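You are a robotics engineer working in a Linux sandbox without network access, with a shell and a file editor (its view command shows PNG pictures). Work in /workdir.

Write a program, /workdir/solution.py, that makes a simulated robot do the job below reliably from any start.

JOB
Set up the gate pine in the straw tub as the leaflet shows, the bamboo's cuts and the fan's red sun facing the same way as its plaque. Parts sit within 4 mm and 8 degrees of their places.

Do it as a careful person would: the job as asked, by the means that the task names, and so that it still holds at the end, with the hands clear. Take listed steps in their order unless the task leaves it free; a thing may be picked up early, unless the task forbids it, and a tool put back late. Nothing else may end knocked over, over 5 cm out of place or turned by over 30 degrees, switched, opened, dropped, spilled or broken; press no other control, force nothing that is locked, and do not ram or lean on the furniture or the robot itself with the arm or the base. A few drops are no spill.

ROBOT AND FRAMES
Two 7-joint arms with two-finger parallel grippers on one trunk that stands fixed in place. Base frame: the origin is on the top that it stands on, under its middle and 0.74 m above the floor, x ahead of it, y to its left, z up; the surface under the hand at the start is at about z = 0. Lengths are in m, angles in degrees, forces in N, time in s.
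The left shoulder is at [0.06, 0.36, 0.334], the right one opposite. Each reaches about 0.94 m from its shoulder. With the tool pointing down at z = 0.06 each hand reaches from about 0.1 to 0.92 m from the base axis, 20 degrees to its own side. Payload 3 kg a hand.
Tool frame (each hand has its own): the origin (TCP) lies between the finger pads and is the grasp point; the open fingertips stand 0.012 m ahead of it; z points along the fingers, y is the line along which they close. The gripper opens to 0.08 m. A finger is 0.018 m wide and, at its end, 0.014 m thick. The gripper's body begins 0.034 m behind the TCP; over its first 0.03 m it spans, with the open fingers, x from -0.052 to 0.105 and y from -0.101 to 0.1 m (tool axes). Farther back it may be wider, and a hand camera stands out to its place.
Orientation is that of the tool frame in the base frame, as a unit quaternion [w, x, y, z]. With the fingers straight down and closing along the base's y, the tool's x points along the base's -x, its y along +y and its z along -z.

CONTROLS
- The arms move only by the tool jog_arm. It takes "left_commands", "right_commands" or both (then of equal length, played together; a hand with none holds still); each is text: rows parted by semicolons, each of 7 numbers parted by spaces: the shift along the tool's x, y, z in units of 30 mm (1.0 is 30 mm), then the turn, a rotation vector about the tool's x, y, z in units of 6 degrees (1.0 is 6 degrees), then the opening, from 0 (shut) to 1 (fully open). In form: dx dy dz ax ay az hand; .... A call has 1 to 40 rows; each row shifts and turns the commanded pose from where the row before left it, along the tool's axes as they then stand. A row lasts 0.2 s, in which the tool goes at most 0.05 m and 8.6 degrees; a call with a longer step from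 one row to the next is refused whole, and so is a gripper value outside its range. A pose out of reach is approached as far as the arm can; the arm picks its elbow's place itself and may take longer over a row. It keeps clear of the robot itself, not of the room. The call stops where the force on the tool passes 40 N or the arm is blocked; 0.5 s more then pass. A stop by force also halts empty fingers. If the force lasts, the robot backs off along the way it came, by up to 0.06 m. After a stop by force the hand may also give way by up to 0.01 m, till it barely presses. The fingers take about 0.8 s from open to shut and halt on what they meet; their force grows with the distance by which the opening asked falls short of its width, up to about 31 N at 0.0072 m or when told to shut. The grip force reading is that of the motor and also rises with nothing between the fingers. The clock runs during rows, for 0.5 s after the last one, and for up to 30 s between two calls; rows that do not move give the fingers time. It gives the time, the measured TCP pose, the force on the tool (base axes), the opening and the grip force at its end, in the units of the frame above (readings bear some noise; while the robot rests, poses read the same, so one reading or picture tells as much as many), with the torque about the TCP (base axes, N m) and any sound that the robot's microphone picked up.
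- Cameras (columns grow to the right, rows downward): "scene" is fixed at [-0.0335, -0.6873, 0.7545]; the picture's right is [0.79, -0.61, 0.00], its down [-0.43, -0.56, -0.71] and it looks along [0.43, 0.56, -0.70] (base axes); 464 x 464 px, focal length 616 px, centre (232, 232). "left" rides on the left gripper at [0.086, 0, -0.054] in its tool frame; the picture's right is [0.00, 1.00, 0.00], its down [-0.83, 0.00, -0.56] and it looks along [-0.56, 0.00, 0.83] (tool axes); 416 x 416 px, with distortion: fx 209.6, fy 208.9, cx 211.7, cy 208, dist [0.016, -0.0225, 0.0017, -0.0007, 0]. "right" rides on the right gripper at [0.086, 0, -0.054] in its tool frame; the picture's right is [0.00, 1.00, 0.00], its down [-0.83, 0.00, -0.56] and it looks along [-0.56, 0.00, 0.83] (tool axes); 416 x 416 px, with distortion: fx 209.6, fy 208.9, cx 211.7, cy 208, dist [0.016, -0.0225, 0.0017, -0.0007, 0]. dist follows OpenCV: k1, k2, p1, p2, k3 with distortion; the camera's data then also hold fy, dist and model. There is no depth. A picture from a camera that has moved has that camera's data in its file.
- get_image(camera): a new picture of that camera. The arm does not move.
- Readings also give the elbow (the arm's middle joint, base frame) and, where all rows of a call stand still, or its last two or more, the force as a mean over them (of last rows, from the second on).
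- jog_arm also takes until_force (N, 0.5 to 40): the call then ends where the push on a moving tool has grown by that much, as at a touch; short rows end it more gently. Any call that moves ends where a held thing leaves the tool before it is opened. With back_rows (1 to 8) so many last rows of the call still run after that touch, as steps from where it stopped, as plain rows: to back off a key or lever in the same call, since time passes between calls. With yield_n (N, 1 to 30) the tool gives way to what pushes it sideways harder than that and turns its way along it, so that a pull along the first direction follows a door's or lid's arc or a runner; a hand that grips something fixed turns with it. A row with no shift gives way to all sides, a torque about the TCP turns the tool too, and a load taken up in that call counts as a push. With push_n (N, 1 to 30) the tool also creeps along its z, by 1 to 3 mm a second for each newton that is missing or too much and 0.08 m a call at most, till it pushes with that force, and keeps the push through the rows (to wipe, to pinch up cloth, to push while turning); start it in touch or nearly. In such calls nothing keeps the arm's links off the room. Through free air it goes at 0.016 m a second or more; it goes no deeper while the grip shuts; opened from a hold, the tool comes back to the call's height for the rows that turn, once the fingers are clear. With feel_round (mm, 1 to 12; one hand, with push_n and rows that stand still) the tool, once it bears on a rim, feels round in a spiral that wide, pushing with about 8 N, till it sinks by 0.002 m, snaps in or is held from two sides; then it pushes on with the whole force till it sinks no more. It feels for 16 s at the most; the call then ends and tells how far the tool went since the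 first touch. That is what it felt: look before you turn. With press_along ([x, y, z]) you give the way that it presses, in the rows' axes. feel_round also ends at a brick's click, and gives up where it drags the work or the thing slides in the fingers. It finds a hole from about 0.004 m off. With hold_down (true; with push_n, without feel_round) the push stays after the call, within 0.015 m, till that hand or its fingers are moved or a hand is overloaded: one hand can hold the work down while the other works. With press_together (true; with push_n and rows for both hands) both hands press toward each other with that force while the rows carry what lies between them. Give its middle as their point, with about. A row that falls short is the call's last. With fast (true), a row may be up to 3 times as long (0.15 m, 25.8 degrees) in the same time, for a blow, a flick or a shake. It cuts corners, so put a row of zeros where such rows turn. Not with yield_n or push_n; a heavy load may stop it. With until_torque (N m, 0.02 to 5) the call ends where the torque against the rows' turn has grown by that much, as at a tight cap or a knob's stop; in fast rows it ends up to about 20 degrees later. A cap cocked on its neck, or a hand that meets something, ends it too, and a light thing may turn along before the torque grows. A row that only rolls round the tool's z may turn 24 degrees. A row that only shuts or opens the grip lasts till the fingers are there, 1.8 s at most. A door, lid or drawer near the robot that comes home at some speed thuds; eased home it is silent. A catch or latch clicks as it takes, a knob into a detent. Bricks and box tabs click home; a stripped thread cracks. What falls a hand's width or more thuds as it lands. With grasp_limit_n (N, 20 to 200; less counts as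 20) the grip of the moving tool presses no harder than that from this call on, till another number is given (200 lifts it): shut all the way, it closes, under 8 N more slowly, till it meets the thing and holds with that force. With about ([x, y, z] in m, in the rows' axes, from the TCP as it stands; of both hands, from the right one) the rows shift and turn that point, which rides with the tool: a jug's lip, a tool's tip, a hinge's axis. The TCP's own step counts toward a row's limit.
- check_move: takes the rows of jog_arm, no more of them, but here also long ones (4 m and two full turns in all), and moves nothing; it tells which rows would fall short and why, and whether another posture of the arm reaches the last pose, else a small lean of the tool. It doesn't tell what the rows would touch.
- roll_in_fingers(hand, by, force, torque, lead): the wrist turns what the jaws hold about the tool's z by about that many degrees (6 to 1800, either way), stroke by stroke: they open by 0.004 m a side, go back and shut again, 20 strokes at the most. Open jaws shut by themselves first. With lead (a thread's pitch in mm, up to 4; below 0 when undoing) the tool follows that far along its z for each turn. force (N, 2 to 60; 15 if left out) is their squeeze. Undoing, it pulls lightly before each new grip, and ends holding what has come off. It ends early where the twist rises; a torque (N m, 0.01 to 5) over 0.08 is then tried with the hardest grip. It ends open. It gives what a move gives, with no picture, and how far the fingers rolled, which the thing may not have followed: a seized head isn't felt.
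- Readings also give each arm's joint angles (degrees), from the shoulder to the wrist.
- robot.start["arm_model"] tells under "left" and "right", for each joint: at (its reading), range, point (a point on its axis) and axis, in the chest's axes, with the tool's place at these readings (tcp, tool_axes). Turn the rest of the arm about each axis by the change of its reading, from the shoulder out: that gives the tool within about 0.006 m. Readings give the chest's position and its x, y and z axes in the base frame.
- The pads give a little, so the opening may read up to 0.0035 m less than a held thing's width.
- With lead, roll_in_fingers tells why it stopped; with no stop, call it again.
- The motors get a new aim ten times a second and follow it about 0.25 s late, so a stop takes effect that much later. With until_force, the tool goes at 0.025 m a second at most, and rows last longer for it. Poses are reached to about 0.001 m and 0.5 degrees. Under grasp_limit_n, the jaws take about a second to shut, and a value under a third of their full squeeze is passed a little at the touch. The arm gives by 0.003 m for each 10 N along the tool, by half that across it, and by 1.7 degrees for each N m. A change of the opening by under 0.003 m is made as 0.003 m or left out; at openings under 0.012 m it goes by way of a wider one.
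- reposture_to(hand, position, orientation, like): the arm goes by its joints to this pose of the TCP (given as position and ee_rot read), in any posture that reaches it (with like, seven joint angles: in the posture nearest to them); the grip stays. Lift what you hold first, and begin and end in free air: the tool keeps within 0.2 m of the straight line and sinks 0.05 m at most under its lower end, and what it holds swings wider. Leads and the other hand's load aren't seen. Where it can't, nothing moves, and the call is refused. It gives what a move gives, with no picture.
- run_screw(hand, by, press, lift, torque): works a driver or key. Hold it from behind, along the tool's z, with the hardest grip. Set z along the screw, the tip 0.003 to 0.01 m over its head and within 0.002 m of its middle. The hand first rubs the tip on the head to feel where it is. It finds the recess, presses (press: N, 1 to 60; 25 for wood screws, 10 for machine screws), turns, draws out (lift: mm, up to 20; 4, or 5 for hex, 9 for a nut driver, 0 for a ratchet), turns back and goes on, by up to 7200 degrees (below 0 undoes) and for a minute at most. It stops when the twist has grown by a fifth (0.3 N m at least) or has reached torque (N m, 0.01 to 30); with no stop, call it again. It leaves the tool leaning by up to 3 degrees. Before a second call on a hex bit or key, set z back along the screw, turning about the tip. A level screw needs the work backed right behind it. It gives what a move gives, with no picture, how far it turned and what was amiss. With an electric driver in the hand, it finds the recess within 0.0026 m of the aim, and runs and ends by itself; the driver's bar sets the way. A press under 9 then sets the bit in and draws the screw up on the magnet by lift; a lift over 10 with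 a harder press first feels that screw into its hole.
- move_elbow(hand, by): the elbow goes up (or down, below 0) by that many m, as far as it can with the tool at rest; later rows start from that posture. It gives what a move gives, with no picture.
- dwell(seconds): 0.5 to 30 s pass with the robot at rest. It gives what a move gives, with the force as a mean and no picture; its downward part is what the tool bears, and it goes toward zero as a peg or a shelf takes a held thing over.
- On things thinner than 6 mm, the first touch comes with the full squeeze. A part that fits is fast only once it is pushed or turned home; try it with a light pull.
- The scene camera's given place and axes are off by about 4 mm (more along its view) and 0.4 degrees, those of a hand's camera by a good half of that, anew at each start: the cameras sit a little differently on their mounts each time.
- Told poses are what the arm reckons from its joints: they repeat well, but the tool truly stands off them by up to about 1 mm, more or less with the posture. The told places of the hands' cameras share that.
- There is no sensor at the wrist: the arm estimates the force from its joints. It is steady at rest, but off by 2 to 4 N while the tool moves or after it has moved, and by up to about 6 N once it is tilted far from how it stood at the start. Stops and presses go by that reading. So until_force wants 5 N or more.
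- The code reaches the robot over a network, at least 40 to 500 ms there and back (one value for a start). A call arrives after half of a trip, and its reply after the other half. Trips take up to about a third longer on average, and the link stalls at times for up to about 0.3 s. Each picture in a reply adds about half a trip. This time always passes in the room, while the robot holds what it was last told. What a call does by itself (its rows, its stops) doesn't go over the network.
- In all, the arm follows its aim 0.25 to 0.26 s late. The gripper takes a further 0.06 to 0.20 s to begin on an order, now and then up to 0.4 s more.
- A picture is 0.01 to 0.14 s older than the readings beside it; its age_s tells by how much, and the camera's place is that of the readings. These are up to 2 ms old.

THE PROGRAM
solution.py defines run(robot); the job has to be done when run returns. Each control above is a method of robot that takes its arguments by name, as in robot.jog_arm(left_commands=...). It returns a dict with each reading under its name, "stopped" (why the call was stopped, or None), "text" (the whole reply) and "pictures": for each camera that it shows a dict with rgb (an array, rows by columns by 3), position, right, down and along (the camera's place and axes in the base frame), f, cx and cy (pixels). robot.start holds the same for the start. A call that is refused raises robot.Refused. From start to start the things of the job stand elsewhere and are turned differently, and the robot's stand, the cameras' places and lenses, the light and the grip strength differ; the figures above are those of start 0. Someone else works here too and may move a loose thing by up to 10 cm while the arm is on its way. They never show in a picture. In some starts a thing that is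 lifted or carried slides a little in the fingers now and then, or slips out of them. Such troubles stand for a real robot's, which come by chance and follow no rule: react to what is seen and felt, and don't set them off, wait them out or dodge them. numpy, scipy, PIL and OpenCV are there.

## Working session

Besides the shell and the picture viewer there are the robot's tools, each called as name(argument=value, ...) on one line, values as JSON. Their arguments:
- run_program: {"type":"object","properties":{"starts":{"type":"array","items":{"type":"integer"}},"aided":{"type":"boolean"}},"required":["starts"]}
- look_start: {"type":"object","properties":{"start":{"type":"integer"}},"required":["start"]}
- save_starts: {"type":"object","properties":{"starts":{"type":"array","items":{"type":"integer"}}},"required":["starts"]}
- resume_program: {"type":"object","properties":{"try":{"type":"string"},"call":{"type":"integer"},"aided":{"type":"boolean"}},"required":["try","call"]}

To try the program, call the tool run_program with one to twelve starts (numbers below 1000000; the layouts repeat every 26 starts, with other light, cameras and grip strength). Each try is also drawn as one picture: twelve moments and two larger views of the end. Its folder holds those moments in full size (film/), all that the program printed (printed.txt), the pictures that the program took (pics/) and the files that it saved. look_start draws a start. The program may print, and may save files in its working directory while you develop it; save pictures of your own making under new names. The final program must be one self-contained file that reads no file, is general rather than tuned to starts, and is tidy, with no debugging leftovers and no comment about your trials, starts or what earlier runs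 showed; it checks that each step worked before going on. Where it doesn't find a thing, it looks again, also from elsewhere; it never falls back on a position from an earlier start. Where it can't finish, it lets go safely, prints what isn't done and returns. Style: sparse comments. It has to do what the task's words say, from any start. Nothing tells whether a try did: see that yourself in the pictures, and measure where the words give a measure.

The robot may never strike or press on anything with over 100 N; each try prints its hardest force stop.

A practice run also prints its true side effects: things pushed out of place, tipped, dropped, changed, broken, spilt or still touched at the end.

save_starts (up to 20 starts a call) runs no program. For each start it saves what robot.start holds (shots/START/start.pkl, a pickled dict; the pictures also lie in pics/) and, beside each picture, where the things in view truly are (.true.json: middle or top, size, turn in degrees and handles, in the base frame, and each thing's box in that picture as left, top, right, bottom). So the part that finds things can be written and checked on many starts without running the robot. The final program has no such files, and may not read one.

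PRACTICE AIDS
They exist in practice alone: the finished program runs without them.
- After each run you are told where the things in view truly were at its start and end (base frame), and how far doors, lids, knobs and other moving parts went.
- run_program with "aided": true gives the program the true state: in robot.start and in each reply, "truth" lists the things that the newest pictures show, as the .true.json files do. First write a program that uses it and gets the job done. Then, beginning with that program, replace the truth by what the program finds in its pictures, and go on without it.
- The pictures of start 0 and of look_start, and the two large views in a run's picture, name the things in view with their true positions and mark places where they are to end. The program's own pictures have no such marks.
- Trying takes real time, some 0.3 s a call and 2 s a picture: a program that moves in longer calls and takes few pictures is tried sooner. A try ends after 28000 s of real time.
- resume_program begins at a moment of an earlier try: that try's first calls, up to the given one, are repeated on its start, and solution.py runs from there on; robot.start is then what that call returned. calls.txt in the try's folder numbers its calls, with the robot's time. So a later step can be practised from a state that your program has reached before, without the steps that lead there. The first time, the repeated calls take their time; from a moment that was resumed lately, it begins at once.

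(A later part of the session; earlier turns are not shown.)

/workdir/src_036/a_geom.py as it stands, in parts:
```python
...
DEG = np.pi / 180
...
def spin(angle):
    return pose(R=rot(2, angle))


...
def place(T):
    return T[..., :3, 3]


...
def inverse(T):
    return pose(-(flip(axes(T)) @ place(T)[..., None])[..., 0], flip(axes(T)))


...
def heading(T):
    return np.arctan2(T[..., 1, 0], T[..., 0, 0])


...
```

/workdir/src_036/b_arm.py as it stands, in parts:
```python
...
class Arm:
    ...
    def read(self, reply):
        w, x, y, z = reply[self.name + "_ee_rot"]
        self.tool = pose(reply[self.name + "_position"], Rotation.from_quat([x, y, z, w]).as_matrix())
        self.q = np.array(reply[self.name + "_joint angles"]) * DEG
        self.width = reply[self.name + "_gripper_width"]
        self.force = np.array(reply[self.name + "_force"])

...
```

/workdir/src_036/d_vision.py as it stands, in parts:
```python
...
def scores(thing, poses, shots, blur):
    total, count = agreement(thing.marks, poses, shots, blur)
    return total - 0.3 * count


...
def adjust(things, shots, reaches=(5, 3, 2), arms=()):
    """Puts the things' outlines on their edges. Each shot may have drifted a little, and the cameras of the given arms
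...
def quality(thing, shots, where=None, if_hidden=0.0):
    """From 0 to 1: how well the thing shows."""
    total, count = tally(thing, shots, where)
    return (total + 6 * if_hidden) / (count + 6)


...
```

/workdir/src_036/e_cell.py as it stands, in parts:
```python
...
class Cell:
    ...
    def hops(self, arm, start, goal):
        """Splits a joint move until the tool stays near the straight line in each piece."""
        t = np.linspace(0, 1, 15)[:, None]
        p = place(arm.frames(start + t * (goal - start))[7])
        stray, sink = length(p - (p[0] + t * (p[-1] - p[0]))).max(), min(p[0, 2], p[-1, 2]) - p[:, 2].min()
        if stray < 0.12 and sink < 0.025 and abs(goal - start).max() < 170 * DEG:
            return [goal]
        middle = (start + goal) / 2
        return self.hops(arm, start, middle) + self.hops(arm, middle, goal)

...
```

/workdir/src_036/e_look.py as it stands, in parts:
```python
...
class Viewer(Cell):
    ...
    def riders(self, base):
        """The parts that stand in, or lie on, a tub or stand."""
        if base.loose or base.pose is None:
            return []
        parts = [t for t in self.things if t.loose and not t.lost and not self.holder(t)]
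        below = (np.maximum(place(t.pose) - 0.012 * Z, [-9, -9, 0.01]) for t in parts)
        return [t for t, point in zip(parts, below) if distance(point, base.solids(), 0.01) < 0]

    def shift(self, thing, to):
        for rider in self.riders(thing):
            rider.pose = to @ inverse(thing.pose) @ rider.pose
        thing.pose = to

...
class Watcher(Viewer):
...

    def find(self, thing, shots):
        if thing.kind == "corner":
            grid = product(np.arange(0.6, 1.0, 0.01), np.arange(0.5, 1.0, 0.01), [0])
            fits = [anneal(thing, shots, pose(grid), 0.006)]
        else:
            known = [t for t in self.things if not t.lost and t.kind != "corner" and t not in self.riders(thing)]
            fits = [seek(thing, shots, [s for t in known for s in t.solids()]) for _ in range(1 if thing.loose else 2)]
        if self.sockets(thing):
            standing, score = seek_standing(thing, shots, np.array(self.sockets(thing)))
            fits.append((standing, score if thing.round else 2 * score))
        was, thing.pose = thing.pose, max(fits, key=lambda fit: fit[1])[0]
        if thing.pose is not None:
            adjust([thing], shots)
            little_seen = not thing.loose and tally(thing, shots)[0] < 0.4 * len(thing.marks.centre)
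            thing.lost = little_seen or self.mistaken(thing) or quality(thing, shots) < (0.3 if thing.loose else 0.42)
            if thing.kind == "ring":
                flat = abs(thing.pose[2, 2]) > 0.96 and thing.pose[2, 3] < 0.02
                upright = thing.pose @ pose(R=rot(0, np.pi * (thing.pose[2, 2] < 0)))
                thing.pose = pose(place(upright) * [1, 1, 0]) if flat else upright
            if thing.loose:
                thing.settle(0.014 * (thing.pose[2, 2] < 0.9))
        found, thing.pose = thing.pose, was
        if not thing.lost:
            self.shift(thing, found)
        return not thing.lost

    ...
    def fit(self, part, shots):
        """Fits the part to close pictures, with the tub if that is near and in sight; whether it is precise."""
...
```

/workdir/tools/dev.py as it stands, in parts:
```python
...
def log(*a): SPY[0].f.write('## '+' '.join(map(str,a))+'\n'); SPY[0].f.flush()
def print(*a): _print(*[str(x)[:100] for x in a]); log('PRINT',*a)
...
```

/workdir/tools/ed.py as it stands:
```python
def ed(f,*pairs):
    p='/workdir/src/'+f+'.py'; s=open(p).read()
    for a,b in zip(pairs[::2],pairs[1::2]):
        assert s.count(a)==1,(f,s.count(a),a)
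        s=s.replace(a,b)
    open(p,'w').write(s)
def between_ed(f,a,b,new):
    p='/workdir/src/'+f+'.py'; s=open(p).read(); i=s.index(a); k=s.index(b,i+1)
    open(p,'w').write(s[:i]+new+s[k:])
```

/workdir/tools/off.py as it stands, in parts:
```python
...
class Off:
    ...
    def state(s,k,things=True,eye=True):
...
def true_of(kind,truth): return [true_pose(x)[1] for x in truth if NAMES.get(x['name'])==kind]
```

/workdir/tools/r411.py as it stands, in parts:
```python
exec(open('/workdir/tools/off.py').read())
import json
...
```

```bash
cd /workdir; sed -n 1,77p src/e_look.py; sed -n 126,168p src/e_look.py; sed -n 244,367p src/e_look.py
```

```text
# ---------------------------------------------------------------- looking

CAMERA = pose((0.086, 0, -0.054), np.c_[Y, unit(np.array([-0.827, 0, -0.562])), unit(np.array([-0.562, 0, 0.827]))])
# Views over the left half of the table: the camera's place, what it looks at, its roll.
OVERVIEW = (((0.33, 0.24, 0.48), (0.22, 0.22, 0), 180), ((0.38, 0.33, 0.5), (0.42, 0.33, 0), 0),
            ((0.4, 0.33, 0.45), (0.58, 0.45, 0), 0), ((0.45, 0.07, 0.5), (0.43, 0.05, 0), 0))
MISSING, CLEAR = 0.25, 0.36


def aimed(at, target, roll):
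    """Tool poses that put the hand's camera at a place and the target above the fingers in its picture."""
    along = unit(target - at)
    level = unit(np.cross(along, X) + 1e-6 * Y)
    R = np.stack([level, np.cross(along, level), along], -1) @ rot(2, roll) @ rot(0, -10 * DEG)
    return pose(at, R) @ inverse(CAMERA)


def landmarks(thing):
    """Points of a thing that a good view shows."""
    kind = thing.kind
    if kind == "tub":
        points = np.array([hole for name, hole in HOLES.items() if name != "ring"])
    elif kind == "ring":
        points = circle(RING_RADIUS, n=8)
    else:
        whole = POLES[kind] if kind in POLES else FAN_LENGTH if kind == "fan" else SPRIGS[kind][1]
        points = np.array([0, 0.05, 0.15, 0.3, 0.5, 0.75, 0.85, 0.97])[:, None] * whole * Z
    return apply(thing.pose, points)


def in_sight(eyes, points, solids):
    """For each eye, the share of the points that nothing hides."""
    way = eyes[:, None] - points
    reach = np.minimum(np.arange(0.012, 0.36, 0.008), length(way)[..., None] - 0.01)
    ray = points[:, None] + unit(way)[:, :, None] * reach[..., None]
    return (distance(ray, solids, 0.004).min(-1) > 0.002).mean(-1)


class Viewer(Cell):
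    def view(self, arm, thing, before):
        """A posture from which the arm's camera sees the thing well, from another side than before; its price."""
        points, axis, flat = landmarks(thing), thing.pose[:3, 2], thing.kind in ("tub", "ring")
        other, others = self.other(arm), [t for t in self.things if t is not thing and not t.lost]
        buried = distance(points, [s for t in others for s in t.solids()], 0.01) < -0.002
        points = points if buried.all() else points[~buried]
        target = (points.min(0) + points.max(0)) / 2
        reach = max(0.15, 1.7 * length(points - target).max())
        up, around, far = product((-10, 8, 24, 40, 56, 72), range(0, 360, 15), (1, 1.3, 1.7)).T
        ways = rot(2, around * DEG) @ rot(1, -up * DEG) @ X
        eyes = target + reach * far[:, None] * ways
        alike = ("bamboo", "leaf", "wood") if thing.kind in SPRIGS else ("bamboo", "leaf")
        confusing = [s for t in others if t.colour in alike for s in t.solids()]
        cost = 18 - 14 * in_sight(eyes, points, self.surroundings([thing]) + other.base + other.solids())
        cost += 3 * (far - 1) + 2 * (up < 20) + 40 * np.maximum(0.1 - eyes[:, 0], 0)
        cost -= 4 * in_sight(2 * target - eyes, points, confusing)
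        along = abs(ways @ axis)
        cost += 10 * np.maximum(0.75 - along, 0) if flat else np.interp(along, (0.7, 0.87, 1), (0, 1.7, 10))
        if (thing.kind in POLES or thing.kind == "fan") and not before:
            cost += 4 * np.maximum(0.6 + ways @ thing.pose[:3, 1], 0)
        for shot in before:
            sights = [v if flat else v - (v @ axis)[..., None] * axis for v in (ways, shot.eye - target)]
            cost += 10 / len(before) * np.maximum(0.85 - np.sin(angle_between(*sights)), 0)
            cost += 15 * np.maximum(0.5 - angle_between(ways, shot.eye - target), 0)
        cost[gap(pose(eyes), np.array([[0, 0, 0, 0.02]]), self.obstacles(arm)) < 0.03] = np.inf
        order, best = np.argsort(cost)[:np.isfinite(cost).sum()], (None, np.inf)
        for some in np.split(order, [50, 130]):
            if best[1] <= cost[some].min(initial=np.inf) + 8:
                break
            pick, roll = product(some, range(0, 360, 30)).reshape(-1, 2).T
            pick = pick.astype(int)
            tools = aimed(eyes[pick], target, roll * DEG)
            seen = apply(inverse(tools @ CAMERA), points)
            u, v = seen[..., 0] / seen[..., 2], seen[..., 1] / seen[..., 2]
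            outside = ((abs(u) > 0.85) | (v < -0.85) | (v > np.where(abs(u) < 0.2, 0.6, 0.22))).mean(-1)
            best = min(best, self.nearest_posture(arm, tools, cost[pick] + 14 * outside), key=lambda v: v[1])
        return best

    def overview(self, scatter):
        """Pictures of the whole table from above."""
        shots, rolls = [], np.arange(-45, 46, 15)
        self.rest(*self.arms)
        for arm in self.arms:
            for at, target, roll in OVERVIEW if not arm.held else ():
                aside = RNG.normal(0, scatter, (2, 3)) * [[1, 1, 0.5], [2, 2, 0]]
                at, target = [at, target] * np.array([1, -arm.side, 1]) + aside
                tools = aimed(np.tile(at, (len(rolls), 1)), target, (roll + rolls) * DEG)
                q = self.nearest_posture(arm, tools, abs(rolls) / 30)[0]
                with suppress(Blocked):
                    if q is not None:
                        self.travel(arm, q)
                        shots.append(self.snap(arm))
            self.rest(arm)
        return shots


# ---------------------------------------------------------------- finding and measuring

class Watcher(Viewer):
    def taken(self, points, part, depth):
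        """Which of the points lie deeper than this inside some other part."""
        others = [t for t in self.things if t.loose and not t.lost and t is not part]
        return distance(points, [s for t in others for s in t.solids()], 0.01) < -depth

    def mistaken(self, part):
        """Whether the part is taken to be just where another one is."""
        return part.loose and self.taken(apply(part.pose, part.token[None]), part, 0.009)[0]

    def sockets(self, part):
        """The floors of the free holes in which the part may stand."""
        if not part.loose or part.kind == "ring":
            return []
        if part.kind in POLES:
            stand, floors = self.the("pole stand"), POLE_STAND_HOLES
        else:
            stand, floors = self.the("sprig stand"), np.r_[SPRIG_STAND_HOLES, SPRIG_STAND_HOLES * [-1, -1, 1]]
        holes = np.array([hole for name, hole in HOLES.items()
                          if name != "ring" and (name in POLES) == (part.kind in POLES)]) - HOLE_DEPTH * Z
        return [p for base, points in ((stand, floors), (self.tub, holes)) if not base.lost
                for p in apply(base.pose, points) if not self.taken(p[None] + 0.025 * Z, part, 0)[0]]

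                self.rest(arm)
            refit(self.tub, shots)
            adjust([self.tub], shots, (8, 4, 2, 2), self.arms)
            fits = [quality(self.tub, [shot]) for shot in shots]
            if min(fits) > CLEAR and np.mean(fits) > 0.55 and not any(self.tub in shot.news for shot in shots[1:]):
                return
            self.tub.lost = fits[-1] < CLEAR
            for arm in self.arms:
                arm.eye = np.eye(4)

    def survey(self):
        for arm in self.arms:
            self.jog(arm, [shifted(arm.tool, [-0.03, 0, max(0.4 - arm.tool[2, 3], 0)])], step=0.04)
        with suppress(Trouble):
            self.search([t for t in self.things if t.kind not in ("pot", "twine")], self.arms)
        self.unseen = UNSEEN[1:] if self.the("corner").lost else []
        self.calibrate()
        if sum(t.kind in POLES for t in self.riders(self.the("pole stand"))) > 1:
            shots = []
            for _ in range(2):
                shots.append(self.look_at(self.the("tall pole"), self.arms, shots))
            self.sort_poles(shots)

    def chances(self, part, n=1500):
        """Families of poses into which the part may have got."""
        def scattered(shift, turn):
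            return nudged(part.pose, part.token, RNG.normal(size=(n, 6)) * np.repeat([shift, turn], 3))

        holder = self.holder(part)
        along = part.pose @ pose(np.arange(-0.051 if holder else 0, 0.05, 0.003)[:, None] * Z)
        families = [np.vstack([along, slips(part, holder.tool) if holder else scattered(0.008, 0.2)])]
        if part.kind in SPRIGS:
            families += [scattered(0.003, 0.25), scattered(0.001, 1.2)]
        elif not part.round:
            families.append((along[:, None] @ TURNS).reshape(-1, 4, 4))
        if part.kind in POLES:
            tops = (POLES[part.kind] + np.arange(-0.051, 0.052, 0.006))[:, None] * Z
            end_for_end = part.pose @ pose(tops, rot(0, np.pi))
            families.append((end_for_end[:, None] @ TURNS).reshape(-1, 4, 4))
        feet = [p for p in self.sockets(part) if length((p - place(part.pose))[:2]) < 0.015]
        return families + ([standing_on(np.array(feet))] if feet and not holder else [])

    def fit(self, part, shots):
        """Fits the part to close pictures, with the tub if that is near and in sight; whether it is precise."""
        refit(part, shots, self.chances(part), self.holder(part))
        near = length((place(part.pose) - place(self.tub.pose))[:2]) < 0.12
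        both = near and tally(self.tub, shots)[0] > 36
        riders = [(t, inverse(self.tub.pose) @ t.pose) for t in self.riders(self.tub) if t is not part]
        doubt = np.sqrt(np.diag(adjust([part, self.tub] if both else [part], shots)[0]))
        for rider, on_tub in riders:
            rider.pose = self.tub.pose @ on_tub
        clear = sum(quality(part, [shot]) > CLEAR for shot in shots if shot.arm.held is not part)
        part.settle()
        if near and part.kind == "ring" and len(shots) < 3:
            return False
        enough = 0.002 if near and part.kind in SPRIGS and not self.holder(part) else 0.001
        return clear > 1 and doubt[:2].max() < enough and doubt[5] < 1.5 * DEG

    def measure(self, part, arms, own=()):
        """Looks at the part from new sides until its pose is precise; whether it was there."""
        shots, start, fresh = [], part.pose, True
        for _ in range(5):
            try:
                shot = self.look_at(part, arms, shots)
            except Blocked:
                if len(shots) + len(own) < 2:
                    raise
                self.fit(part, [*shots, *own])
                break
            if part in shot.news or self.tub in shot.news:
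                start = part.pose
                if shots and fresh:  # a second such change points to a wrong pose rather than to a move
                    shots, fresh = [], False
            shots.append(shot)
            if len(shots) > 1:
                if self.fit(part, [*shots, *own]):
                    return True
                if quality(part, shots) < MISSING:
                    part.pose = start
                    if not own:
                        break
        return len(shots) + len(own) > 1 and quality(part, shots) > CLEAR

    def locate(self, part):
        for _ in range(3):
            self.search([self.tub, part])
            self.rest(*self.arms)
            seen = self.measure(part, self.arms) and not self.mistaken(part)
            if seen and gap(part.pose, balls_of(part.shape), self.surroundings([part])) < 0.012:
                return
            part.lost = True
        raise Trouble(f"the {part.kind} does not show clearly")

    def confirm(self, arm, thing):
        """Makes sure by one picture that the thing is still where it was."""
        shot = self.snap(arm)
        if thing in shot.news or quality(thing, [shot], if_hidden=1) < MISSING:
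            thing.lost = thing is self.tub and thing not in shot.news
            raise Trouble(f"the {thing.kind} has moved")
        return shot

    def regrip(self, holder, was):
        """Takes over the measured pose of the held part; gives by how much it has changed."""
        part = holder.held
        holder.grip, holder.span = inverse(part.pose) @ holder.tool, holder.width + PADS
        return departure(part, part.pose, was)

    def gauge(self, holder):
        """Measures with both cameras how the part sits in the hand."""
        was = holder.held.pose
        self.measure(holder.held, [self.other(holder)], [self.snap(holder)])
        return self.regrip(holder, was)

    def slippage(self, holder):
        """How far the part has plainly shifted in the hand, going by one picture from each camera."""
        part, was = holder.held, holder.held.pose
        shots = [self.snap(arm) for arm in self.arms]
        unmoved = anneal(part, shots, was[None], 0.002, lambda poses: -(departure(part, poses, was) / 0.0012) ** 2)[0]
        refit(part, shots, self.chances(part), holder)
        if quality(part, shots) < max(quality(part, shots, unmoved) + 0.12, CLEAR):
            part.pose = was
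        return self.regrip(holder, was)
```

```bash
cd /workdir; sed -n 1,330p src/d_vision.py
```

```text
# ---------------------------------------------------------------- how the things look

# Ranges of hue, saturation and brightness, and how well plain black passes for the colour.
COLOURS = {"red": ((-6, 9), (0.5, 2), (0, 300), 0.3),
           "clay": ((9, 18), (0.48, 0.75), (15, 200), 0),
           "bark": ((16, 27), (0.3, 0.65), (0, 160), 0.5),
           "wood": ((24, 33), (0.24, 0.58), (20, 300), 0),
           "straw": ((34, 46), (0.4, 0.8), (25, 300), 0),
           "cream": ((35, 62), (0.09, 0.37), (85, 300), 0),
           "bamboo": ((58, 98), (0.28, 0.7), (0, 300), 0.3),
           "leaf": ((98, 128), (0.26, 0.7), (0, 300), 0.4),
           "purple": ((-80, -22), (0.26, 0.8), (0, 300), 0.5),
           "paper": ((-180, 180), (-1, 0.09), (165, 300), 0),
           "grey": ((-180, 180), (-1, 0.13), (25, 300), 0)}

# Bits of outline. Each lies off its centre by the radii, square to its tangent and to the line of sight,
# and counts only where that direction has a share of more than "least" along "face",
# and the line of sight one of less than "steep" along the thing's z.
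Marks = namedtuple("Marks", "colour centre tangent radii face least width sharp steep")


def marks(colour, centre, tangent, radii=0.0, face=0.0, least=-1.0, width=0.012, sharp=1.0):
    n = len(centre)
    vectors = [np.broadcast_to(v, (n, 3)) for v in (centre, unit(tangent), np.add(radii, 1e-6), face)]
    return Marks(np.full(n, colour), *vectors, *(np.broadcast_to(v, n) for v in (least, width, sharp, 2.0)))


def joined(*groups):
    return Marks(*map(np.concatenate, zip(*groups)))


def both_ways(some):
    return joined(some, some._replace(tangent=-some.tangent))


def along(points):
    return np.roll(points, -1, 0) - np.roll(points, 1, 0)


def tube(colour, radius, low, high, step, **more):
    centres = np.linspace(low, high, int((high - low) / step) + 1)[:, None] * Z
    return both_ways(marks(colour, centres, Z, radius, width=radius, **more))


def blob(colour, height, radius, half, sharp=0.25):
    k = np.arange(30)
    ways = rot(2, 2.4 * k) @ rot(1, np.arccos(1 - (k + 0.5) / 15)) @ Z
    return marks(colour, 0 * ways + height * Z, ways, [radius, radius, half], sharp=sharp)


def rim(colour, points, up, tangents=None, **more):
    """The border of a flat face, which lies to the left of the points."""
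    tangents = along(points) if tangents is None else tangents
    return marks(colour, points, tangents, face=unit(np.cross(tangents, up)), least=0.22, **more)


def ridge(colour, points, one, other, **more):
    """The edge between two faces with these normals, while the one shows and the other is hidden."""
    face = unit(one + other)
    return marks(colour, points, np.cross(one, other), face=face, least=(face * one).sum(-1), **more)


def polygon(corners, step):
    """Points on the sides, and the sides' directions."""
    corners = np.array(corners, float)
    points, tangents = [], []
    for a, b in zip(corners, np.roll(corners, -1, 0)):
        n = int(length(b - a) / step) + 1
        points += list(a + (np.arange(n)[:, None] + 0.5) / n * (b - a))
        tangents += [unit(b - a)] * n
    return np.array(points), np.array(tangents)


def rectangle(x0, x1, y0, y1, step):
    return polygon([(x0, y0, 0), (x1, y0, 0), (x1, y1, 0), (x0, y1, 0)], step)


def stem_marks(colour, top):
    return joined(tube(colour, STEM_RADIUS - 0.0006, 0.007, top - 0.003, 0.005),
                  both_ways(ridge(colour, circle(0.003, n=8), circle(1, n=8), -Z, width=0.004)))


def pole_marks(whole):
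    outward, slope = circle(1, n=28), CUT_HEIGHT / POLE_RADIUS / 2
    oval = outward + slope * outward[:, 1:2] * Z
    cut, bore = (r * oval + (whole - CUT_HEIGHT / 2) * Z for r in (POLE_RADIUS, BORE_RADIUS))
    up = unit(np.array([0, -slope, 1]))
    sides = tube("bamboo", POLE_RADIUS, 0.008, whole - 0.012, 0.009, face=Y)
    return joined(sides._replace(least=1 - 2 * (whole - sides.centre[:, 2]) / CUT_HEIGHT),
                  both_ways(ridge("bamboo", circle(POLE_RADIUS - 0.0015, n=16), circle(1, n=16), -Z)),
                  rim("cream", circle(POLE_RADIUS - 0.002, n=16)[::-1], -Z, sharp=0.0),
                  rim("cream", cut, up, width=0.002), rim("cream", bore[::-1], up, width=0.002),
                  ridge("bamboo", cut, outward, up, width=0.005))


def fan_marks():
    arc = rot(1, np.linspace(43, -43, 5) * DEG) @ (0.044 * Z) + 0.081 * Z
    points, tangents = polygon([(0.004, 0, 0.085), *arc, (-0.004, 0, 0.085)], 0.007)
    outward = np.cross(tangents, -Y)
    sun = circle(0.0095, n=24) @ rot(0, 90 * DEG).T + [0, -BLADE / 2, 0.11]
    faces = rim("red", sun, -Y, width=0.005), rim("straw", sun * [-0.6, -1, 1], Y, width=0.003, sharp=0.0)
    edges = [ridge("straw", (points + side * BLADE / 2)[:-2], outward[:-2], side, width=0.003) for side in (Y, -Y)]
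    return joined(stem_marks("red", FAN_STEM), *faces, both_ways(joined(*edges)))


def tub_marks():
    holes = [hole + circle(BIG_HOLE, n=16) if name in POLES else hole + circle(SMALL_HOLE, n=12)
             for name, hole in HOLES.items() if name != "ring"]
    return joined(rim("cream", circle(0.089, TUB_TOP, 30), Z, sharp=0.1),
                  *(rim("cream", hole[::-1], Z, width=0.005) for hole in holes))


def block_marks(solid):
    x, y, z = solid.half
    points, tangents = rectangle(-x, x, -y, y, 0.016)
    outward = np.cross(tangents, Z)
    return joined(both_ways(ridge("wood", points + 2 * z * Z, outward, Z)),
                  ridge("wood", points, outward, -Z, sharp=0.5))


def marks_of(kind):
    if kind in POLES:
        return pole_marks(POLES[kind])
    if kind in SPRIGS:
        stem, whole, radius = SPRIGS[kind]
        if kind == "pine":  # the needles' tips hardly show
            whole, radius = whole - 0.005, radius - 0.0015
        head = blob(token_of(kind)[0], (stem + whole) / 2, radius - 0.0005, (whole - stem) / 2)
        stalk = stem_marks("bamboo" if kind == "cabbage" else "bark", stem)
        below = (stem + whole) / 2 - stalk.centre[:, 2]
        return joined(stalk._replace(steep=np.sqrt(np.maximum(1 - (radius / below) ** 2, 0))), head)
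    if kind == "ring":
        rope = circle(RING_RADIUS, n=32)
        return both_ways(marks("straw", rope, along(rope), ROPE_RADIUS, width=0.004))
    if kind == "leaflet":
        points, tangents = rectangle(-0.21, 0.21, 0, 0.297, 0.025)
        R = axes(LEAFLET_FACE)
        return rim("paper", apply(LEAFLET_FACE, points), R[:, 2], tangents @ R.T, width=0.007)
    if kind == "corner":
        points, tangents = rectangle(-0.7, 0, -1.2, 0, 0.03)
        keep = (points[:, :2] == 0).any(1)
        return rim("grey", points[keep], Z, tangents[keep], width=0.03)
    if kind == "pot":
        return joined(rim("clay", circle(0.08, 0.14, 24), Z), ridge("clay", circle(0.052, 0, 16), circle(1, n=16), -Z))
    if kind == "twine":
        return joined(*(blob("leaf", z, 0.036, 0.022) for z in (0.022, 0.052)))
    return fan_marks() if kind == "fan" else tub_marks() if kind == "tub" else block_marks(solids_of(kind)[0])


def token_of(kind):
    """A point of the thing that shows a telling colour from all sides."""
    if kind in POLES:
        return "bamboo", POLES[kind] / 2 * Z
    if kind in SPRIGS:
        return {"pine": "leaf", "berry": "red", "cabbage": "leaf purple"}[kind], sum(SPRIGS[kind][:2]) / 2 * Z
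    colour, point = {"ring": ("straw", RING_RADIUS * X), "fan": ("straw", 0.105 * Z), "tub": ("cream", TUB_TOP * Z),
                     "leaflet": ("paper", (0, -0.04, 0.1)), "corner": ("grey", (-0.05, -0.05, 0)),
                     "pot": ("clay", 0.07 * Z), "twine": ("leaf", 0.036 * Z)}.get(kind, ("wood", 0.04 * Z))
    return colour, np.array(point)


# ---------------------------------------------------------------- pictures

def band(value, span, soft):
    return np.clip(np.minimum(value - span[0], span[1] - value) / soft + 1, 0, 1)


def sample(image, u, v):
    u, v = (np.ascontiguousarray(c, np.float32).reshape(len(c), -1) for c in (u, v))
    return cv2.remap(image, u, v, cv2.INTER_LINEAR, borderMode=cv2.BORDER_REPLICATE)


def grey_gain(rgb):
    """Gains for the three colours that make the table grey."""
    smooth = cv2.blur(rgb[:len(rgb) * 2 // 3].astype(np.float32), (5, 5)).reshape(-1, 3) + 4
    smooth = smooth[(smooth[:, 1] > 50) & (smooth[:, 1] < 200)]
    casts, cast = np.log(smooth / smooth[:, 1:2]), np.zeros(3)
    for reach in (0.35, 0.2, 0.1, 0.06, 0.04):
        apart = length(casts - cast)
        cast = casts[apart <= max(reach, apart.min())].mean(0)
    return np.exp(-cast)


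class Shot:
    """A picture from a hand's camera, and what of the robot was in the way."""

    def __init__(self, picture, arm, robot_solids, things):
        self.arm, self.things, self.drift = arm, things, np.eye(4)
        self.told = pose(picture["position"], np.c_[picture["right"], picture["down"], picture["along"]])
        self.f = picture["f"]
        self.lens = np.array([[self.f, 0, picture["cx"]], [0, picture.get("fy", self.f), picture["cy"]], [0, 0, 1]])
        self.size = picture["rgb"].shape[1::-1]
        maps = cv2.initUndistortRectifyMap(self.lens, np.array(picture.get("dist", [0.0] * 5)), None, self.lens,
                                           self.size, cv2.CV_32FC1)
        rgb = cv2.remap(picture["rgb"].astype(np.float32), *maps, cv2.INTER_CUBIC, borderMode=cv2.BORDER_REPLICATE)
        rgb = np.clip(rgb, 0, 255)
        self.rgb = cv2.GaussianBlur((rgb * arm.gain ** (1 - (rgb / 255) ** 4)).astype(np.float32), (0, 0), 0.6)
        u, v = np.meshgrid(*(np.arange(0.5, n, 2) for n in self.size))
        self.rays = unit(np.stack([u, v, np.ones_like(u)], -1) @ np.linalg.inv(self.lens).T).astype(np.float32)
        self.shades, self.depths = {}, {}
        apart = [s for s in robot_solids if distance(self.eye, [s], 0.02) > 0.005]
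        self.robot_depth = self.depth = self.depth_of(apart)
        self.robot_depth[[0, -1]] = self.robot_depth[:, [0, -1]] = 0

    @property
    def camera(self):
        return self.told @ self.arm.eye @ self.drift

    @property
    def eye(self):
        return place(self.camera)

    def shade(self, colours):
        """For each pixel, how well it passes for one of the colours."""
        if colours not in self.shades:
            r, g, b = cv2.split(self.rgb)
            across, up, bright = r - (g + b) / 2, 0.866 * (g - b), self.rgb.max(-1)
            hue, chroma = np.arctan2(up, across) / DEG, np.hypot(across, up)
            fits = []
            for hues, saturations, brightness, black in map(COLOURS.get, colours.split()):
                fits += [band(hue, hues, 4 + 90 / (chroma + 2)) * band(chroma / (bright + 10), saturations, 0.07)
                         * band(bright, brightness, 25), black * band(bright, (-1, 9), 9)]
            self.shades[colours] = np.max(fits, axis=0).astype(np.float32)
        return self.shades[colours]

    def depth_of(self, solids):
        """At half the resolution, the distance to the first of the solids."""
        rays = self.rays.reshape(-1, 3)
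        out = np.full(len(rays), 9, np.float32)
        for s in solids:
            local = (inverse(s.pose) @ self.camera).astype(np.float32)
            eye, far, reach = place(local), length(place(local)), length(s.half) + 0.003
            live = np.flatnonzero(rays @ (-eye @ axes(local)) > (np.sqrt(far ** 2 - reach ** 2) if far > reach else -9))
            ways, t = axes(local) @ rays[live].T, np.full(len(live), max(far - reach, 0.005), np.float32)
            last = np.full(len(live), 9.0)
            for _ in range(30):
                d = solid_distance(s, eye[:, None] + ways * t)
                hit = d < 0.001
                out[live[hit]] = np.minimum(out[live[hit]], (t + d)[hit])
                on = ~hit & (d < last)
                live, ways, t, last = live[on], ways[:, on], (t + d)[on], d[on]
                if not len(live):
                    break
        return out.reshape(self.rays.shape[:2])

    def look_for(self, thing, alone=False):
        """Notes what hides the thing. Alone, it is also taken as hidden wherever a thing of its colour stands."""
        self.depth = self.robot_depth
        for other in self.things:
            if other is thing or other.lost or other.kind == "corner":
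                continue
            if other not in self.depths or abs(self.depths[other][0] - other.pose).max() > 0.002:
                self.depths[other] = other.pose, self.depth_of(other.solids())
            depth = self.depths[other][1]
            alike = alone and thing.colour.startswith(other.colour)
            self.depth = np.minimum(self.depth, np.where(depth < 9, 0, depth) if alike else depth)

    def pixels(self, seen):
        """Column and row of points in the camera's frame."""
        z = np.maximum(seen[..., 2], 1e-3)
        return [self.lens[k, k] * seen[..., k] / z + self.lens[k, 2] for k in (0, 1)]

    def shows(self, seen):
        u, v = (np.clip(c / 2, 0, n - 1).astype(int) for c, n in zip(self.pixels(seen), self.depth.shape[::-1]))
        return (length(seen) < self.depth[v, u] + 0.002) & (seen[..., 2] > 0.02)

    def shades_at(self, colours, seen):
        """Shades at points that are given along the second axis for these colours."""
        u, v = self.pixels(seen)
        out = np.zeros(u.shape, np.float32)
        for name in np.unique(colours):
            some = colours == name
            out[:, some] = sample(self.shade(name), u[:, some], v[:, some])
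        return out

    def outline(self, some, poses):
        """In the camera's frame: the marks' points and outward directions, and which of them can be seen."""
        T = (inverse(self.camera) @ poses).astype(np.float32)
        centre, tangent, radii, face = (v.astype(np.float32) for v in some[1:5])
        sight = centre - place(inverse(T)).astype(np.float32)[..., None, :]
        outward = unit(np.cross(sight, tangent))
        points = apply(T, centre + radii * unit(radii * outward))
        valid = ((outward * face).sum(-1) > some.least) & (-sight[..., 2] < some.steep * length(sight))
        return points, outward @ flip(axes(T)), valid & self.shows(points)


# ---------------------------------------------------------------- fitting

def agreement(some, poses, shots, blur):
    """For each pose, the sum of how well the marks lie on a border of their colour, and how many were in sight."""
    total, count = 0.0, 0.0
    spread = 0.3 + 0.7 * (np.arange(len(some.least)) * 0.618 % 1)
    for shot in shots:
        points, outward, valid = shot.outline(some, poses)
        step = np.maximum(blur * spread, 1.6 * points[..., 2] / shot.f).astype(np.float32)
        inside = shot.shades_at(some.colour, points - np.minimum(step, some.width)[..., None] * outward)
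        outside = shot.shades_at(some.colour, points + step[..., None] * outward)
        total = total + (valid * inside * (1 - 0.7 * outside)).sum(-1)
        count = count + valid.sum(-1)
    return total, count


def scores(thing, poses, shots, blur):
    total, count = agreement(thing.marks, poses, shots, blur)
    return total - 0.3 * count


def lookalikes(thing, T, shot, n):
    """Poses in which the thing looks much the same in the picture as at T."""
    sight = unit(place(inverse(T) @ shot.camera) - thing.token)
    shift, turn = RNG.normal(size=(2, n, 1))
    change = np.c_[0.012 * shift * sight, 0.25 * turn * unit(np.cross(sight, Z))]
    return nudged(T, RNG.choice(thing.marks.centre, n), change)


def anneal(thing, shots, poses, spread, bonus=lambda poses: 0.0):
    """Breeds from the poses that agree best, in ever finer steps from the spread down; the best pose and its score."""
    size = max(length(np.ptp(thing.marks.centre, axis=0)), 0.05)
    turns = np.array([1.5, 1.5, 6 if thing.kind in POLES or thing.kind == "fan" else 2.5]) / size
    for shot in shots:
        shot.look_for(thing, alone=True)
    for k, step in enumerate(np.geomspace(spread, 0.0012, 13)):
        score = scores(thing, poses, shots, 0.002 + step) + bonus(poses)
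        order = np.argsort(-score)[:20]
        best = poses[order[0]], score[order[0]]
        change = RNG.normal(size=(220, 6)) * np.r_[1, 1, 1, turns] * step * thing.freedom
        change *= (RNG.random((220, 6)) < 0.5) * np.exp(RNG.normal(-0.3, 0.7, (220, 1)))
        brood = nudged(poses[RNG.choice(order, 220)], RNG.choice(thing.marks.centre, 220), change)
        poses = np.vstack([poses[order], brood])
        if k % 3 == 1 and thing.loose:
```

```bash
cd /workdir; cat src/g_job.py
```

```text
# ---------------------------------------------------------------- the job

class Job(Planner):
    short, pushed, shoved, alarm = 0.0023, 0 * Z, (), False

    def take(self, part, way, track):
        """Closes in along the track and grips."""
        arm = way.arm
        self.glide(arm, track, step=0.005, until_force=12)
        self.set_fingers(arm, 0)
        narrowest = min(way.width, 2 * SPRIGS[part.kind][2]) if part.kind in SPRIGS else way.width
        if not max(0.88 * narrowest - 0.005, EMPTY + PADS) < arm.width + PADS < 1.12 * way.width + 0.005:
            arm.failed.append(arm.q)
            self.set_fingers(arm, way.width + GAPE)
            self.jog(arm, track[-2::-1])
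            raise Trouble(f"the {part.kind} was not between the fingers")
        arm.held, arm.grip, arm.span = part, inverse(part.pose) @ arm.tool, arm.width + PADS

    def release(self, arm, gape, track):
        """Opens the fingers and leaves along the track, taken from where the hand stands."""
        arm.held = None
        self.set_fingers(arm, arm.span + gape)
        self.glide(arm, arm.tool @ inverse(track[0]) @ track[1:], step=0.005)

    def fetch(self, part):
        way = self.plan_fetch(part)
        if price_of(way) + self.passes > DEAR and self.make_room(part, way is None):
            return
        if way is None:
            raise Trouble(f"no grip for the {part.kind}")
        arm, self.passes = way.arm, min(self.passes, 2)
        self.rest(self.other(arm))
        self.set_fingers(arm, way.width + GAPE)
        self.approach(way, part)
        self.take(part, way, way.track[:4])
        self.glide(arm, way.track[4:], step=0.008)

    def make_room(self, part, stuck):
        """Pushes the part, or the tub or a stand (once each), out of a tight spot; whether that was done.
        A part that leans may roll off when it falls, so it is pushed only if there is no grip for it."""
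        lying = part.kind == "ring" or abs(part.pose[2, 2]) < (0.9 if stuck else 0.3)
        balls = balls_of(part.solids() + self.tub.solids())
        bases = map(self.the, ("tub", "sprig stand", "pole stand"))
        near = [t for t in bases if gap(np.eye(4), balls, t.solids()) < 0.045]
        movable = [t for t in near if t not in self.shoved] + ([part] if lying and self.shoved.count(part) < 4 else [])
        thing, way = self.plan_room(part, movable)
        if way:
            shortfall = self.push(way, thing, 0.003, 25 if thing is self.tub else 12)
            self.shoved = [*self.shoved, thing]
            self.shift(thing, shifted(thing.pose, (place(way.track[3]) - place(way.track[1]) - shortfall) * [1, 1, 0]))
        return way is not None

    def push(self, way, witness, step, force):
        """Gives by how much the push fell short."""
        arm = way.arm
        self.rest(self.other(arm))
        self.set_fingers(arm, 0)
        self.approach(way, witness)
        self.glide(arm, way.track[:2], step=0.005, until_force=10)
        self.jog(arm, way.track[2:3], step=step, until_force=force)
        shortfall = place(way.track[2]) - place(arm.tool)
        self.jog(arm, shifted(way.track[3:], -shortfall), step=0.005)
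        return shortfall

    def approach(self, way, part):
        """Goes to the start of the way and makes sure that the part is still there and the way still clear."""
        self.travel(way.arm, way.start)
        with way.arm.trying(way.start):
            for thing in self.confirm(way.arm, part).news:
                if hand_gap(along_track(way.track), np.array(way.width + GAPE), thing.solids()).min() < 0:
                    raise Trouble(f"the {thing.kind} has got in the way")

    def hand_over(self, giver, posture, way):
        """Passes the part on, unless it turns out to sit otherwise in the hand than was planned for."""
        part, taker = giver.held, way.arm
        self.travel(giver, posture)
        if self.gauge(giver) > 0.006:
            return
        track = back(part.pose @ way.grip, np.array([APPROACH, 0.02, 0]))
        self.set_fingers(taker, way.width + GAPE)
        start = self.nearest_posture(taker, track[:1], margin=0.012, like=way.start)[0]
        if start is None:
            taker.failed.append(way.start)
            raise Trouble(f"the {taker.name} arm does not reach the {part.kind}")
        self.travel(taker, start)
        self.alarm = not self.alarm and self.slippage(giver) > 0.004  # after an alarm, the gauging counts
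        if self.alarm:
            return
        self.take(part, way, track)
        self.passes += 1
        self.release(giver, GAPE, back(giver.tool, np.array([0, APPROACH])))

    def lower(self, arm, hover, goal):
        """Takes the held part down, feeling for the hole if it meets the rim; whether it got there."""
        part = arm.held
        self.jog(arm, [hover, shifted(goal, -0.002 * Z)], step=0.005, until_force=8)
        if part.depth and arm.tool[2, 3] > goal[2, 3] + 0.012:
            self.play(arm, np.zeros((2, 6)), push_n=6, feel_round=4, press_along=(-arm.tool[2, :3]).tolist())
            self.jog(arm, [shifted(arm.tool, (goal - arm.tool)[2, 3] * Z)], step=0.005, until_force=8)
        if arm.tool[2, 3] > goal[2, 3] + 0.012:
            return False
        expected = part.pose
        if part.kind not in POLES and self.slippage(arm) > 0.015:  # a pole is held too firmly to give way
            with suppress(Blocked):
                self.gauge(arm)
        return departure(part, part.pose, expected) < 0.015

    def insert(self, way):
        """Brings the held part over its place, gauges it there and lowers it; lets go only if it is in."""
        arm, part = way.arm, way.arm.held
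        self.travel(arm, way.start)
        arm.reserved = [s for q in arm.follow(arm.q, along_track(way.track))[0][1::3] for s in arm.solids(q)]
        change = self.gauge(arm)
        way = self.plan_descent(arm)
        if way is None or not self.within_a_jog(arm, way.track):
            if change < 0.004:
                raise Trouble(f"the {arm.name} arm has no way down with the {part.kind}")
            return
        self.glide(arm, way.track[1:2], step=0.005, until_force=10)
        self.confirm(self.other(arm), self.tub)
        if not self.lower(arm, way.track[1], way.track[4]):
            self.glide(arm, way.track[1::-1], step=0.008)
            raise Trouble(f"the {part.kind} did not go in")
        part.pose = self.seat(part)
        self.release(arm, LOOSE, way.track[4:])

    def within_a_jog(self, arm, track):
        """Whether the track starts near the hand, and the arm can follow it from its posture and clear of all else."""
        off = inverse(arm.tool) @ track[0]
        if length(place(off)) > 0.012 or length(to_vector(axes(off))) > 7 * DEG:
            return False
        path, keeps_up = arm.follow(arm.q, along_track([arm.tool, *track], 0.01), slack=0.5 * DEG)
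        return keeps_up and arm.link_room(path, self.obstacles(arm)).min() > 0.005

    def put_down(self, arm):
        way = next(filter(None, (self.plan_put_down(arm) for _ in range(10))), None)
        if way:
            self.travel(arm, way.start)
        goal = way.track[1] if way else shifted(arm.tool, -arm.tool[2, 3] * Z)
        self.jog(arm, [shifted(goal, -0.004 * Z)], step=0.005, until_force=7)
        self.release(arm, GAPE, way.track[1:] if way else back(arm.tool, np.array([0, RETREAT])))

    def carry_on(self, arm):
        """One step with the held part: into its place, into the other hand, or back onto the table."""
        other = self.other(arm)
        self.rest(other)
        self.snap(other)
        self.search([self.tub])
        plan = self.snugly(self.plan_onward, arm, 9)
        if isinstance(plan, Relay):
            with arm.trying(plan.posture):
                self.hand_over(arm, plan.posture, plan.way)
        elif plan:
            try:
                with arm.trying(plan.start):
                    self.insert(plan)
            finally:
                arm.reserved = []
        else:
            self.put_down(arm)

    def nudge(self, ring):
        """Pushes the ring towards its place, allowing for how far the last push went."""
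        overshoot = (place(ring.pose) - place(self.seat(ring))) @ self.pushed
        self.short, self.pushed = np.clip(self.short + 0.7 * overshoot, -0.001, 0.005), 0 * Z
        way = self.plan_nudge(ring, self.short)
        if way is None:
            raise Trouble("no way to push the ring")
        self.push(way, self.tub, 0.001, 10)
        self.pushed = unit(place(way.track[2]) - place(way.track[1]))

    def misfit(self, part):
        """How far the part is off its place, as a share of what will do. A part in its hole has next to no play."""
        T = inverse(self.seat(part)) @ part.pose
        aside, high = (0.004, 0.007) if part.kind == "ring" else (0.009, 0.022)
        mouth = apply(T, part.depth * Z[None])[0]
        return max(length(mouth[:2]) / aside, abs(T[2, 3]) / high, angle_between(T[:3, 2], Z) / (11 * DEG),
                   0 if part.round else abs(heading(T)) / (8 * DEG))

    def install(self, part, enough):
        """Works on the part until it is seen in its place; whether it is."""
        troubles, misfit, self.passes = [], np.inf, 0
        for _ in range(36):
            try:
                if self.holder(part):
                    self.carry_on(self.holder(part))
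                    continue
                self.locate(part)
                misfit = self.misfit(part)
                if misfit < enough:
                    break
                enough = min(enough + 0.04 * (misfit < 1), 0.85)
                if part.kind == "ring" and misfit < 3 and part.pose[2, 2] > 0.98:
                    self.nudge(part)
                else:
                    self.fetch(part)
                misfit = np.inf
            except Trouble as trouble:
                print(trouble)
                troubles.append(str(trouble))
                if troubles.count(str(trouble)) > 6 or part.pose is None or self.tub.pose is None:
                    break
                if isinstance(trouble, Bump) or troubles.count(str(trouble)) == 3:
                    self.resurvey()
        return misfit < 1 and not part.lost and not self.holder(part)

    def easiest(self, *plans):
        """Of several sequences of two parts with their holes, the one that leaves the hands most room."""
        prices = []
        for (first, first.hole), (second, second.hole) in plans:
            if first.lost or second.lost:
                return plans[0]
            price, stood = price_of(self.plan_fetch(first)), first.pose
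            first.pose = self.seat(first)
            prices.append(min(price, 30) + min(price_of(self.plan_fetch(second)), 30))
            first.pose = stood
        return plans[int(np.argmin(prices))]

    def steps(self):
        """The parts with their holes, in the order of the leaflet."""
        def own(*kinds):
            return [(self.the(kind), kind) for kind in kinds]

        yield from own("tall pole")
        yield from self.easiest(own("medium pole", "short pole"), own("short pole", "medium pole"))
        yield from own("ring")
        pines, holes = [t for t in self.things if t.kind == "pine"], ("left pine", "right pine")
        yield from self.easiest(list(zip(pines, holes)), list(zip(pines, holes[::-1])))
        yield from own("fan", "cabbage", "berry")

    def work(self):
        """Gives the holes whose parts have been seen in place."""
        done = []
        try:
            self.survey()
            for part, part.hole in self.steps():
                if not self.install(part, 0.42 if part.kind == "ring" else 0.55):
                    return done
                done.append(part.hole)
            return [t.hole for t in self.things if t.loose and self.install(t, 0.8)]
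        except Trouble as trouble:
            print(trouble)
            return done

    def withdraw(self):
        for arm in sorted(self.arms, key=lambda arm: arm.held is not None) * 2:
            with suppress(Trouble):
                if arm.held:
                    self.put_down(arm)
                self.rest(arm)


def run(robot):
    job = Job(robot)
    done = job.work()
    job.withdraw()
    left = [hole for hole in HOLES if hole not in done]
    print("Not done: " + ", ".join(left) if left else "The gate pine is set up.")
```

```bash
cd /workdir; cat > /tmp/e1.py <<'EOF'
exec(open('/workdir/tools/ed.py').read())
ed('e_look',
'''    def find(self, thing, shots):
        if thing.kind == "corner":''',
'''    def turn_by_riders(self, base, T, shots):
        """The pose T of a tub or stand, turned to where it shows best together with the parts in it."""
        turns, group = T @ spin(np.arange(0, 360, 3) * DEG), [base, *self.riders(base)]
        for shot in shots:
            shot.depth = shot.robot_depth
        return turns[np.argmax(sum(scores(t, turns @ inverse(base.pose) @ t.pose, shots, 0.008) for t in group))]

    def find(self, thing, shots):
        before = {t: t.pose for t in [thing, *self.riders(thing)]}
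        if thing.kind == "corner":''',
'''            known = [t for t in self.things if not t.lost and t.kind != "corner" and t not in self.riders(thing)]''',
'''            known = [t for t in self.things if not t.lost and t.kind != "corner" and t not in before]''',
'''        was, thing.pose = thing.pose, max(fits, key=lambda fit: fit[1])[0]
        if thing.pose is not None:
            adjust([thing], shots)''',
'''        best = max(fits, key=lambda fit: fit[1])[0]
        if best is not None:
            self.shift(thing, self.turn_by_riders(thing, best, shots) if len(before) > 1 else best)
            adjust([thing], shots)''',
'''        found, thing.pose = thing.pose, was
        if not thing.lost:''',
'''        found = thing.pose
        for t in before:
            t.pose = before[t]
        if not thing.lost:''')
EOF
python3 /tmp/e1.py; grep -n "def spin" -A4 src/*.py; grep -n "^class Thing" -A28 src/*.py
cat > /tmp/t1.py <<'EOF'
exec(open('/workdir/tools/off.py').read())
import time
o=Off('037_start407')
for rep in range(3):
    j=o.state(136)
    shots=[o.shot(k) for k in range(136,140)]
    j=o.state(136)
    print([ (t.kind) for t in j.riders(j.tub)], j.tub.lost)
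    j.tub.lost=True
    t0=time.time(); ok=j.find(j.tub,shots)
    print(ok, place(j.tub.pose).round(4), heading(j.tub.pose)/DEG, quality(j.tub,shots), time.time()-t0)
    tr=o.log[139].get('truth')
    if tr:
        for T in true_of('tub',tr): print(' true',place(T).round(4),heading(T)/DEG)
EOF
python3 /tmp/t1.py
```

```text
src/a_geom.py:55:def spin(angle):
src/a_geom.py-56-    return pose(R=rot(2, angle))
src/a_geom.py-57-
src/a_geom.py-58-
src/a_geom.py-59-TURN_ANGLES = np.arange(0, 360, 10) * DEG
src/c_things.py:54:class Thing:
src/c_things.py-55-    """Something on the table; its pose is None until it is found."""
src/c_things.py-56-
src/c_things.py-57-    def __init__(self, kind, where=None):
src/c_things.py-58-        self.kind, self.pose = kind, where
src/c_things.py-59-        self.shape = solids_of(kind)
src/c_things.py-60-        self.marks = marks_of(kind)
src/c_things.py-61-        self.colour, self.token = token_of(kind)
src/c_things.py-62-        self.loose = kind in POLES or kind in SPRIGS or kind in ("ring", "fan")
src/c_things.py-63-        self.hole, self.lost = None, where is None
src/c_things.py-64-        self.round = kind in SPRIGS or kind == "ring"
src/c_things.py-65-        self.freedom = np.array([1, 1, 1, 1, 1, not self.round] if self.loose else [1, 1, 0, 0, 0, 1], float)
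src/c_things.py-66-        self.stem = SPRIGS[kind][0] if kind in SPRIGS else FAN_STEM if kind == "fan" else np.inf
src/c_things.py-67-        self.depth = 0 if kind == "ring" else HOLE_DEPTH
src/c_things.py-68-
src/c_things.py-69-    def solids(self):
src/c_things.py-70-        return [] if self.pose is None else moved(self.pose, self.shape)
src/c_things.py-71-
src/c_things.py-72-    def bottom(self):
src/c_things.py-73-        balls = balls_of(self.solids())
src/c_things.py-74-        return (balls[:, 2] - balls[:, 3]).min()
src/c_things.py-75-
src/c_things.py-76-    def settle(self, within=0.0):
src/c_things.py-77-        """Sets it on the table if it is taken to be below the top, or no more than so far above."""
src/c_things.py-78-        if self.bottom() < within:
src/c_things.py-79-            self.pose = shifted(self.pose, -self.bottom() * Z)
src/c_things.py-80-
src/c_things.py-81-
['tall pole', 'medium pole', 'short pole', 'ring', 'pine', 'pine', 'cabbage', 'fan'] True
True [ 0.3504 -0.0185  0.    ] -9.279839900613162 0.6624835390033144 6.485140323638916
 true [ 0.3515 -0.018   0.0005] -10.0
['tall pole', 'medium pole', 'short pole', 'ring', 'pine', 'pine', 'cabbage', 'fan'] True
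True [ 0.3503 -0.0185  0.    ] -9.236653823919495 0.6689996892755682 6.354035377502441
 true [ 0.3515 -0.018   0.0005] -10.0
['tall pole', 'medium pole', 'short pole', 'ring', 'pine', 'pine', 'cabbage', 'fan'] True
True [ 0.3503 -0.0185  0.    ] -9.19752268223137 0.6634000373609138 6.563994884490967
 true [ 0.3515 -0.018   0.0005] -10.0
```

```bash
cd /workdir; sed -i 's/abs(goal - start).max() < 170 \* DEG/abs(goal - start).max() < 95 * DEG/' src/e_cell.py; grep -n "95 \* DEG" src/e_cell.py; tools/mk.sh final; awk 'length>120' solution.py | wc -l; python3 -m pyflakes solution.py 2>&1 | head; grep -n -i "debug\|truth\|start [0-9]\|open(" solution.py | head; wc -l solution.py; rm -rf src_038; cp -r src src_038; python3 - <<'EOF'
import re,collections
s=open('/workdir/solution.py').read()
c=collections.Counter(re.findall(r'[A-Za-z_]\w*',s))
names=re.findall(r'^\s*(?:def|class) (\w+)',s,re.M)+re.findall(r'^([A-Z_]+) =',s,re.M)
print([n for n in names if c[n]<2])
EOF
```

```text
104:        if stray < 0.12 and sink < 0.025 and abs(goal - start).max() < 95 * DEG:
0
python3.13: No module named pyflakes
2311 solution.py
['run']
```

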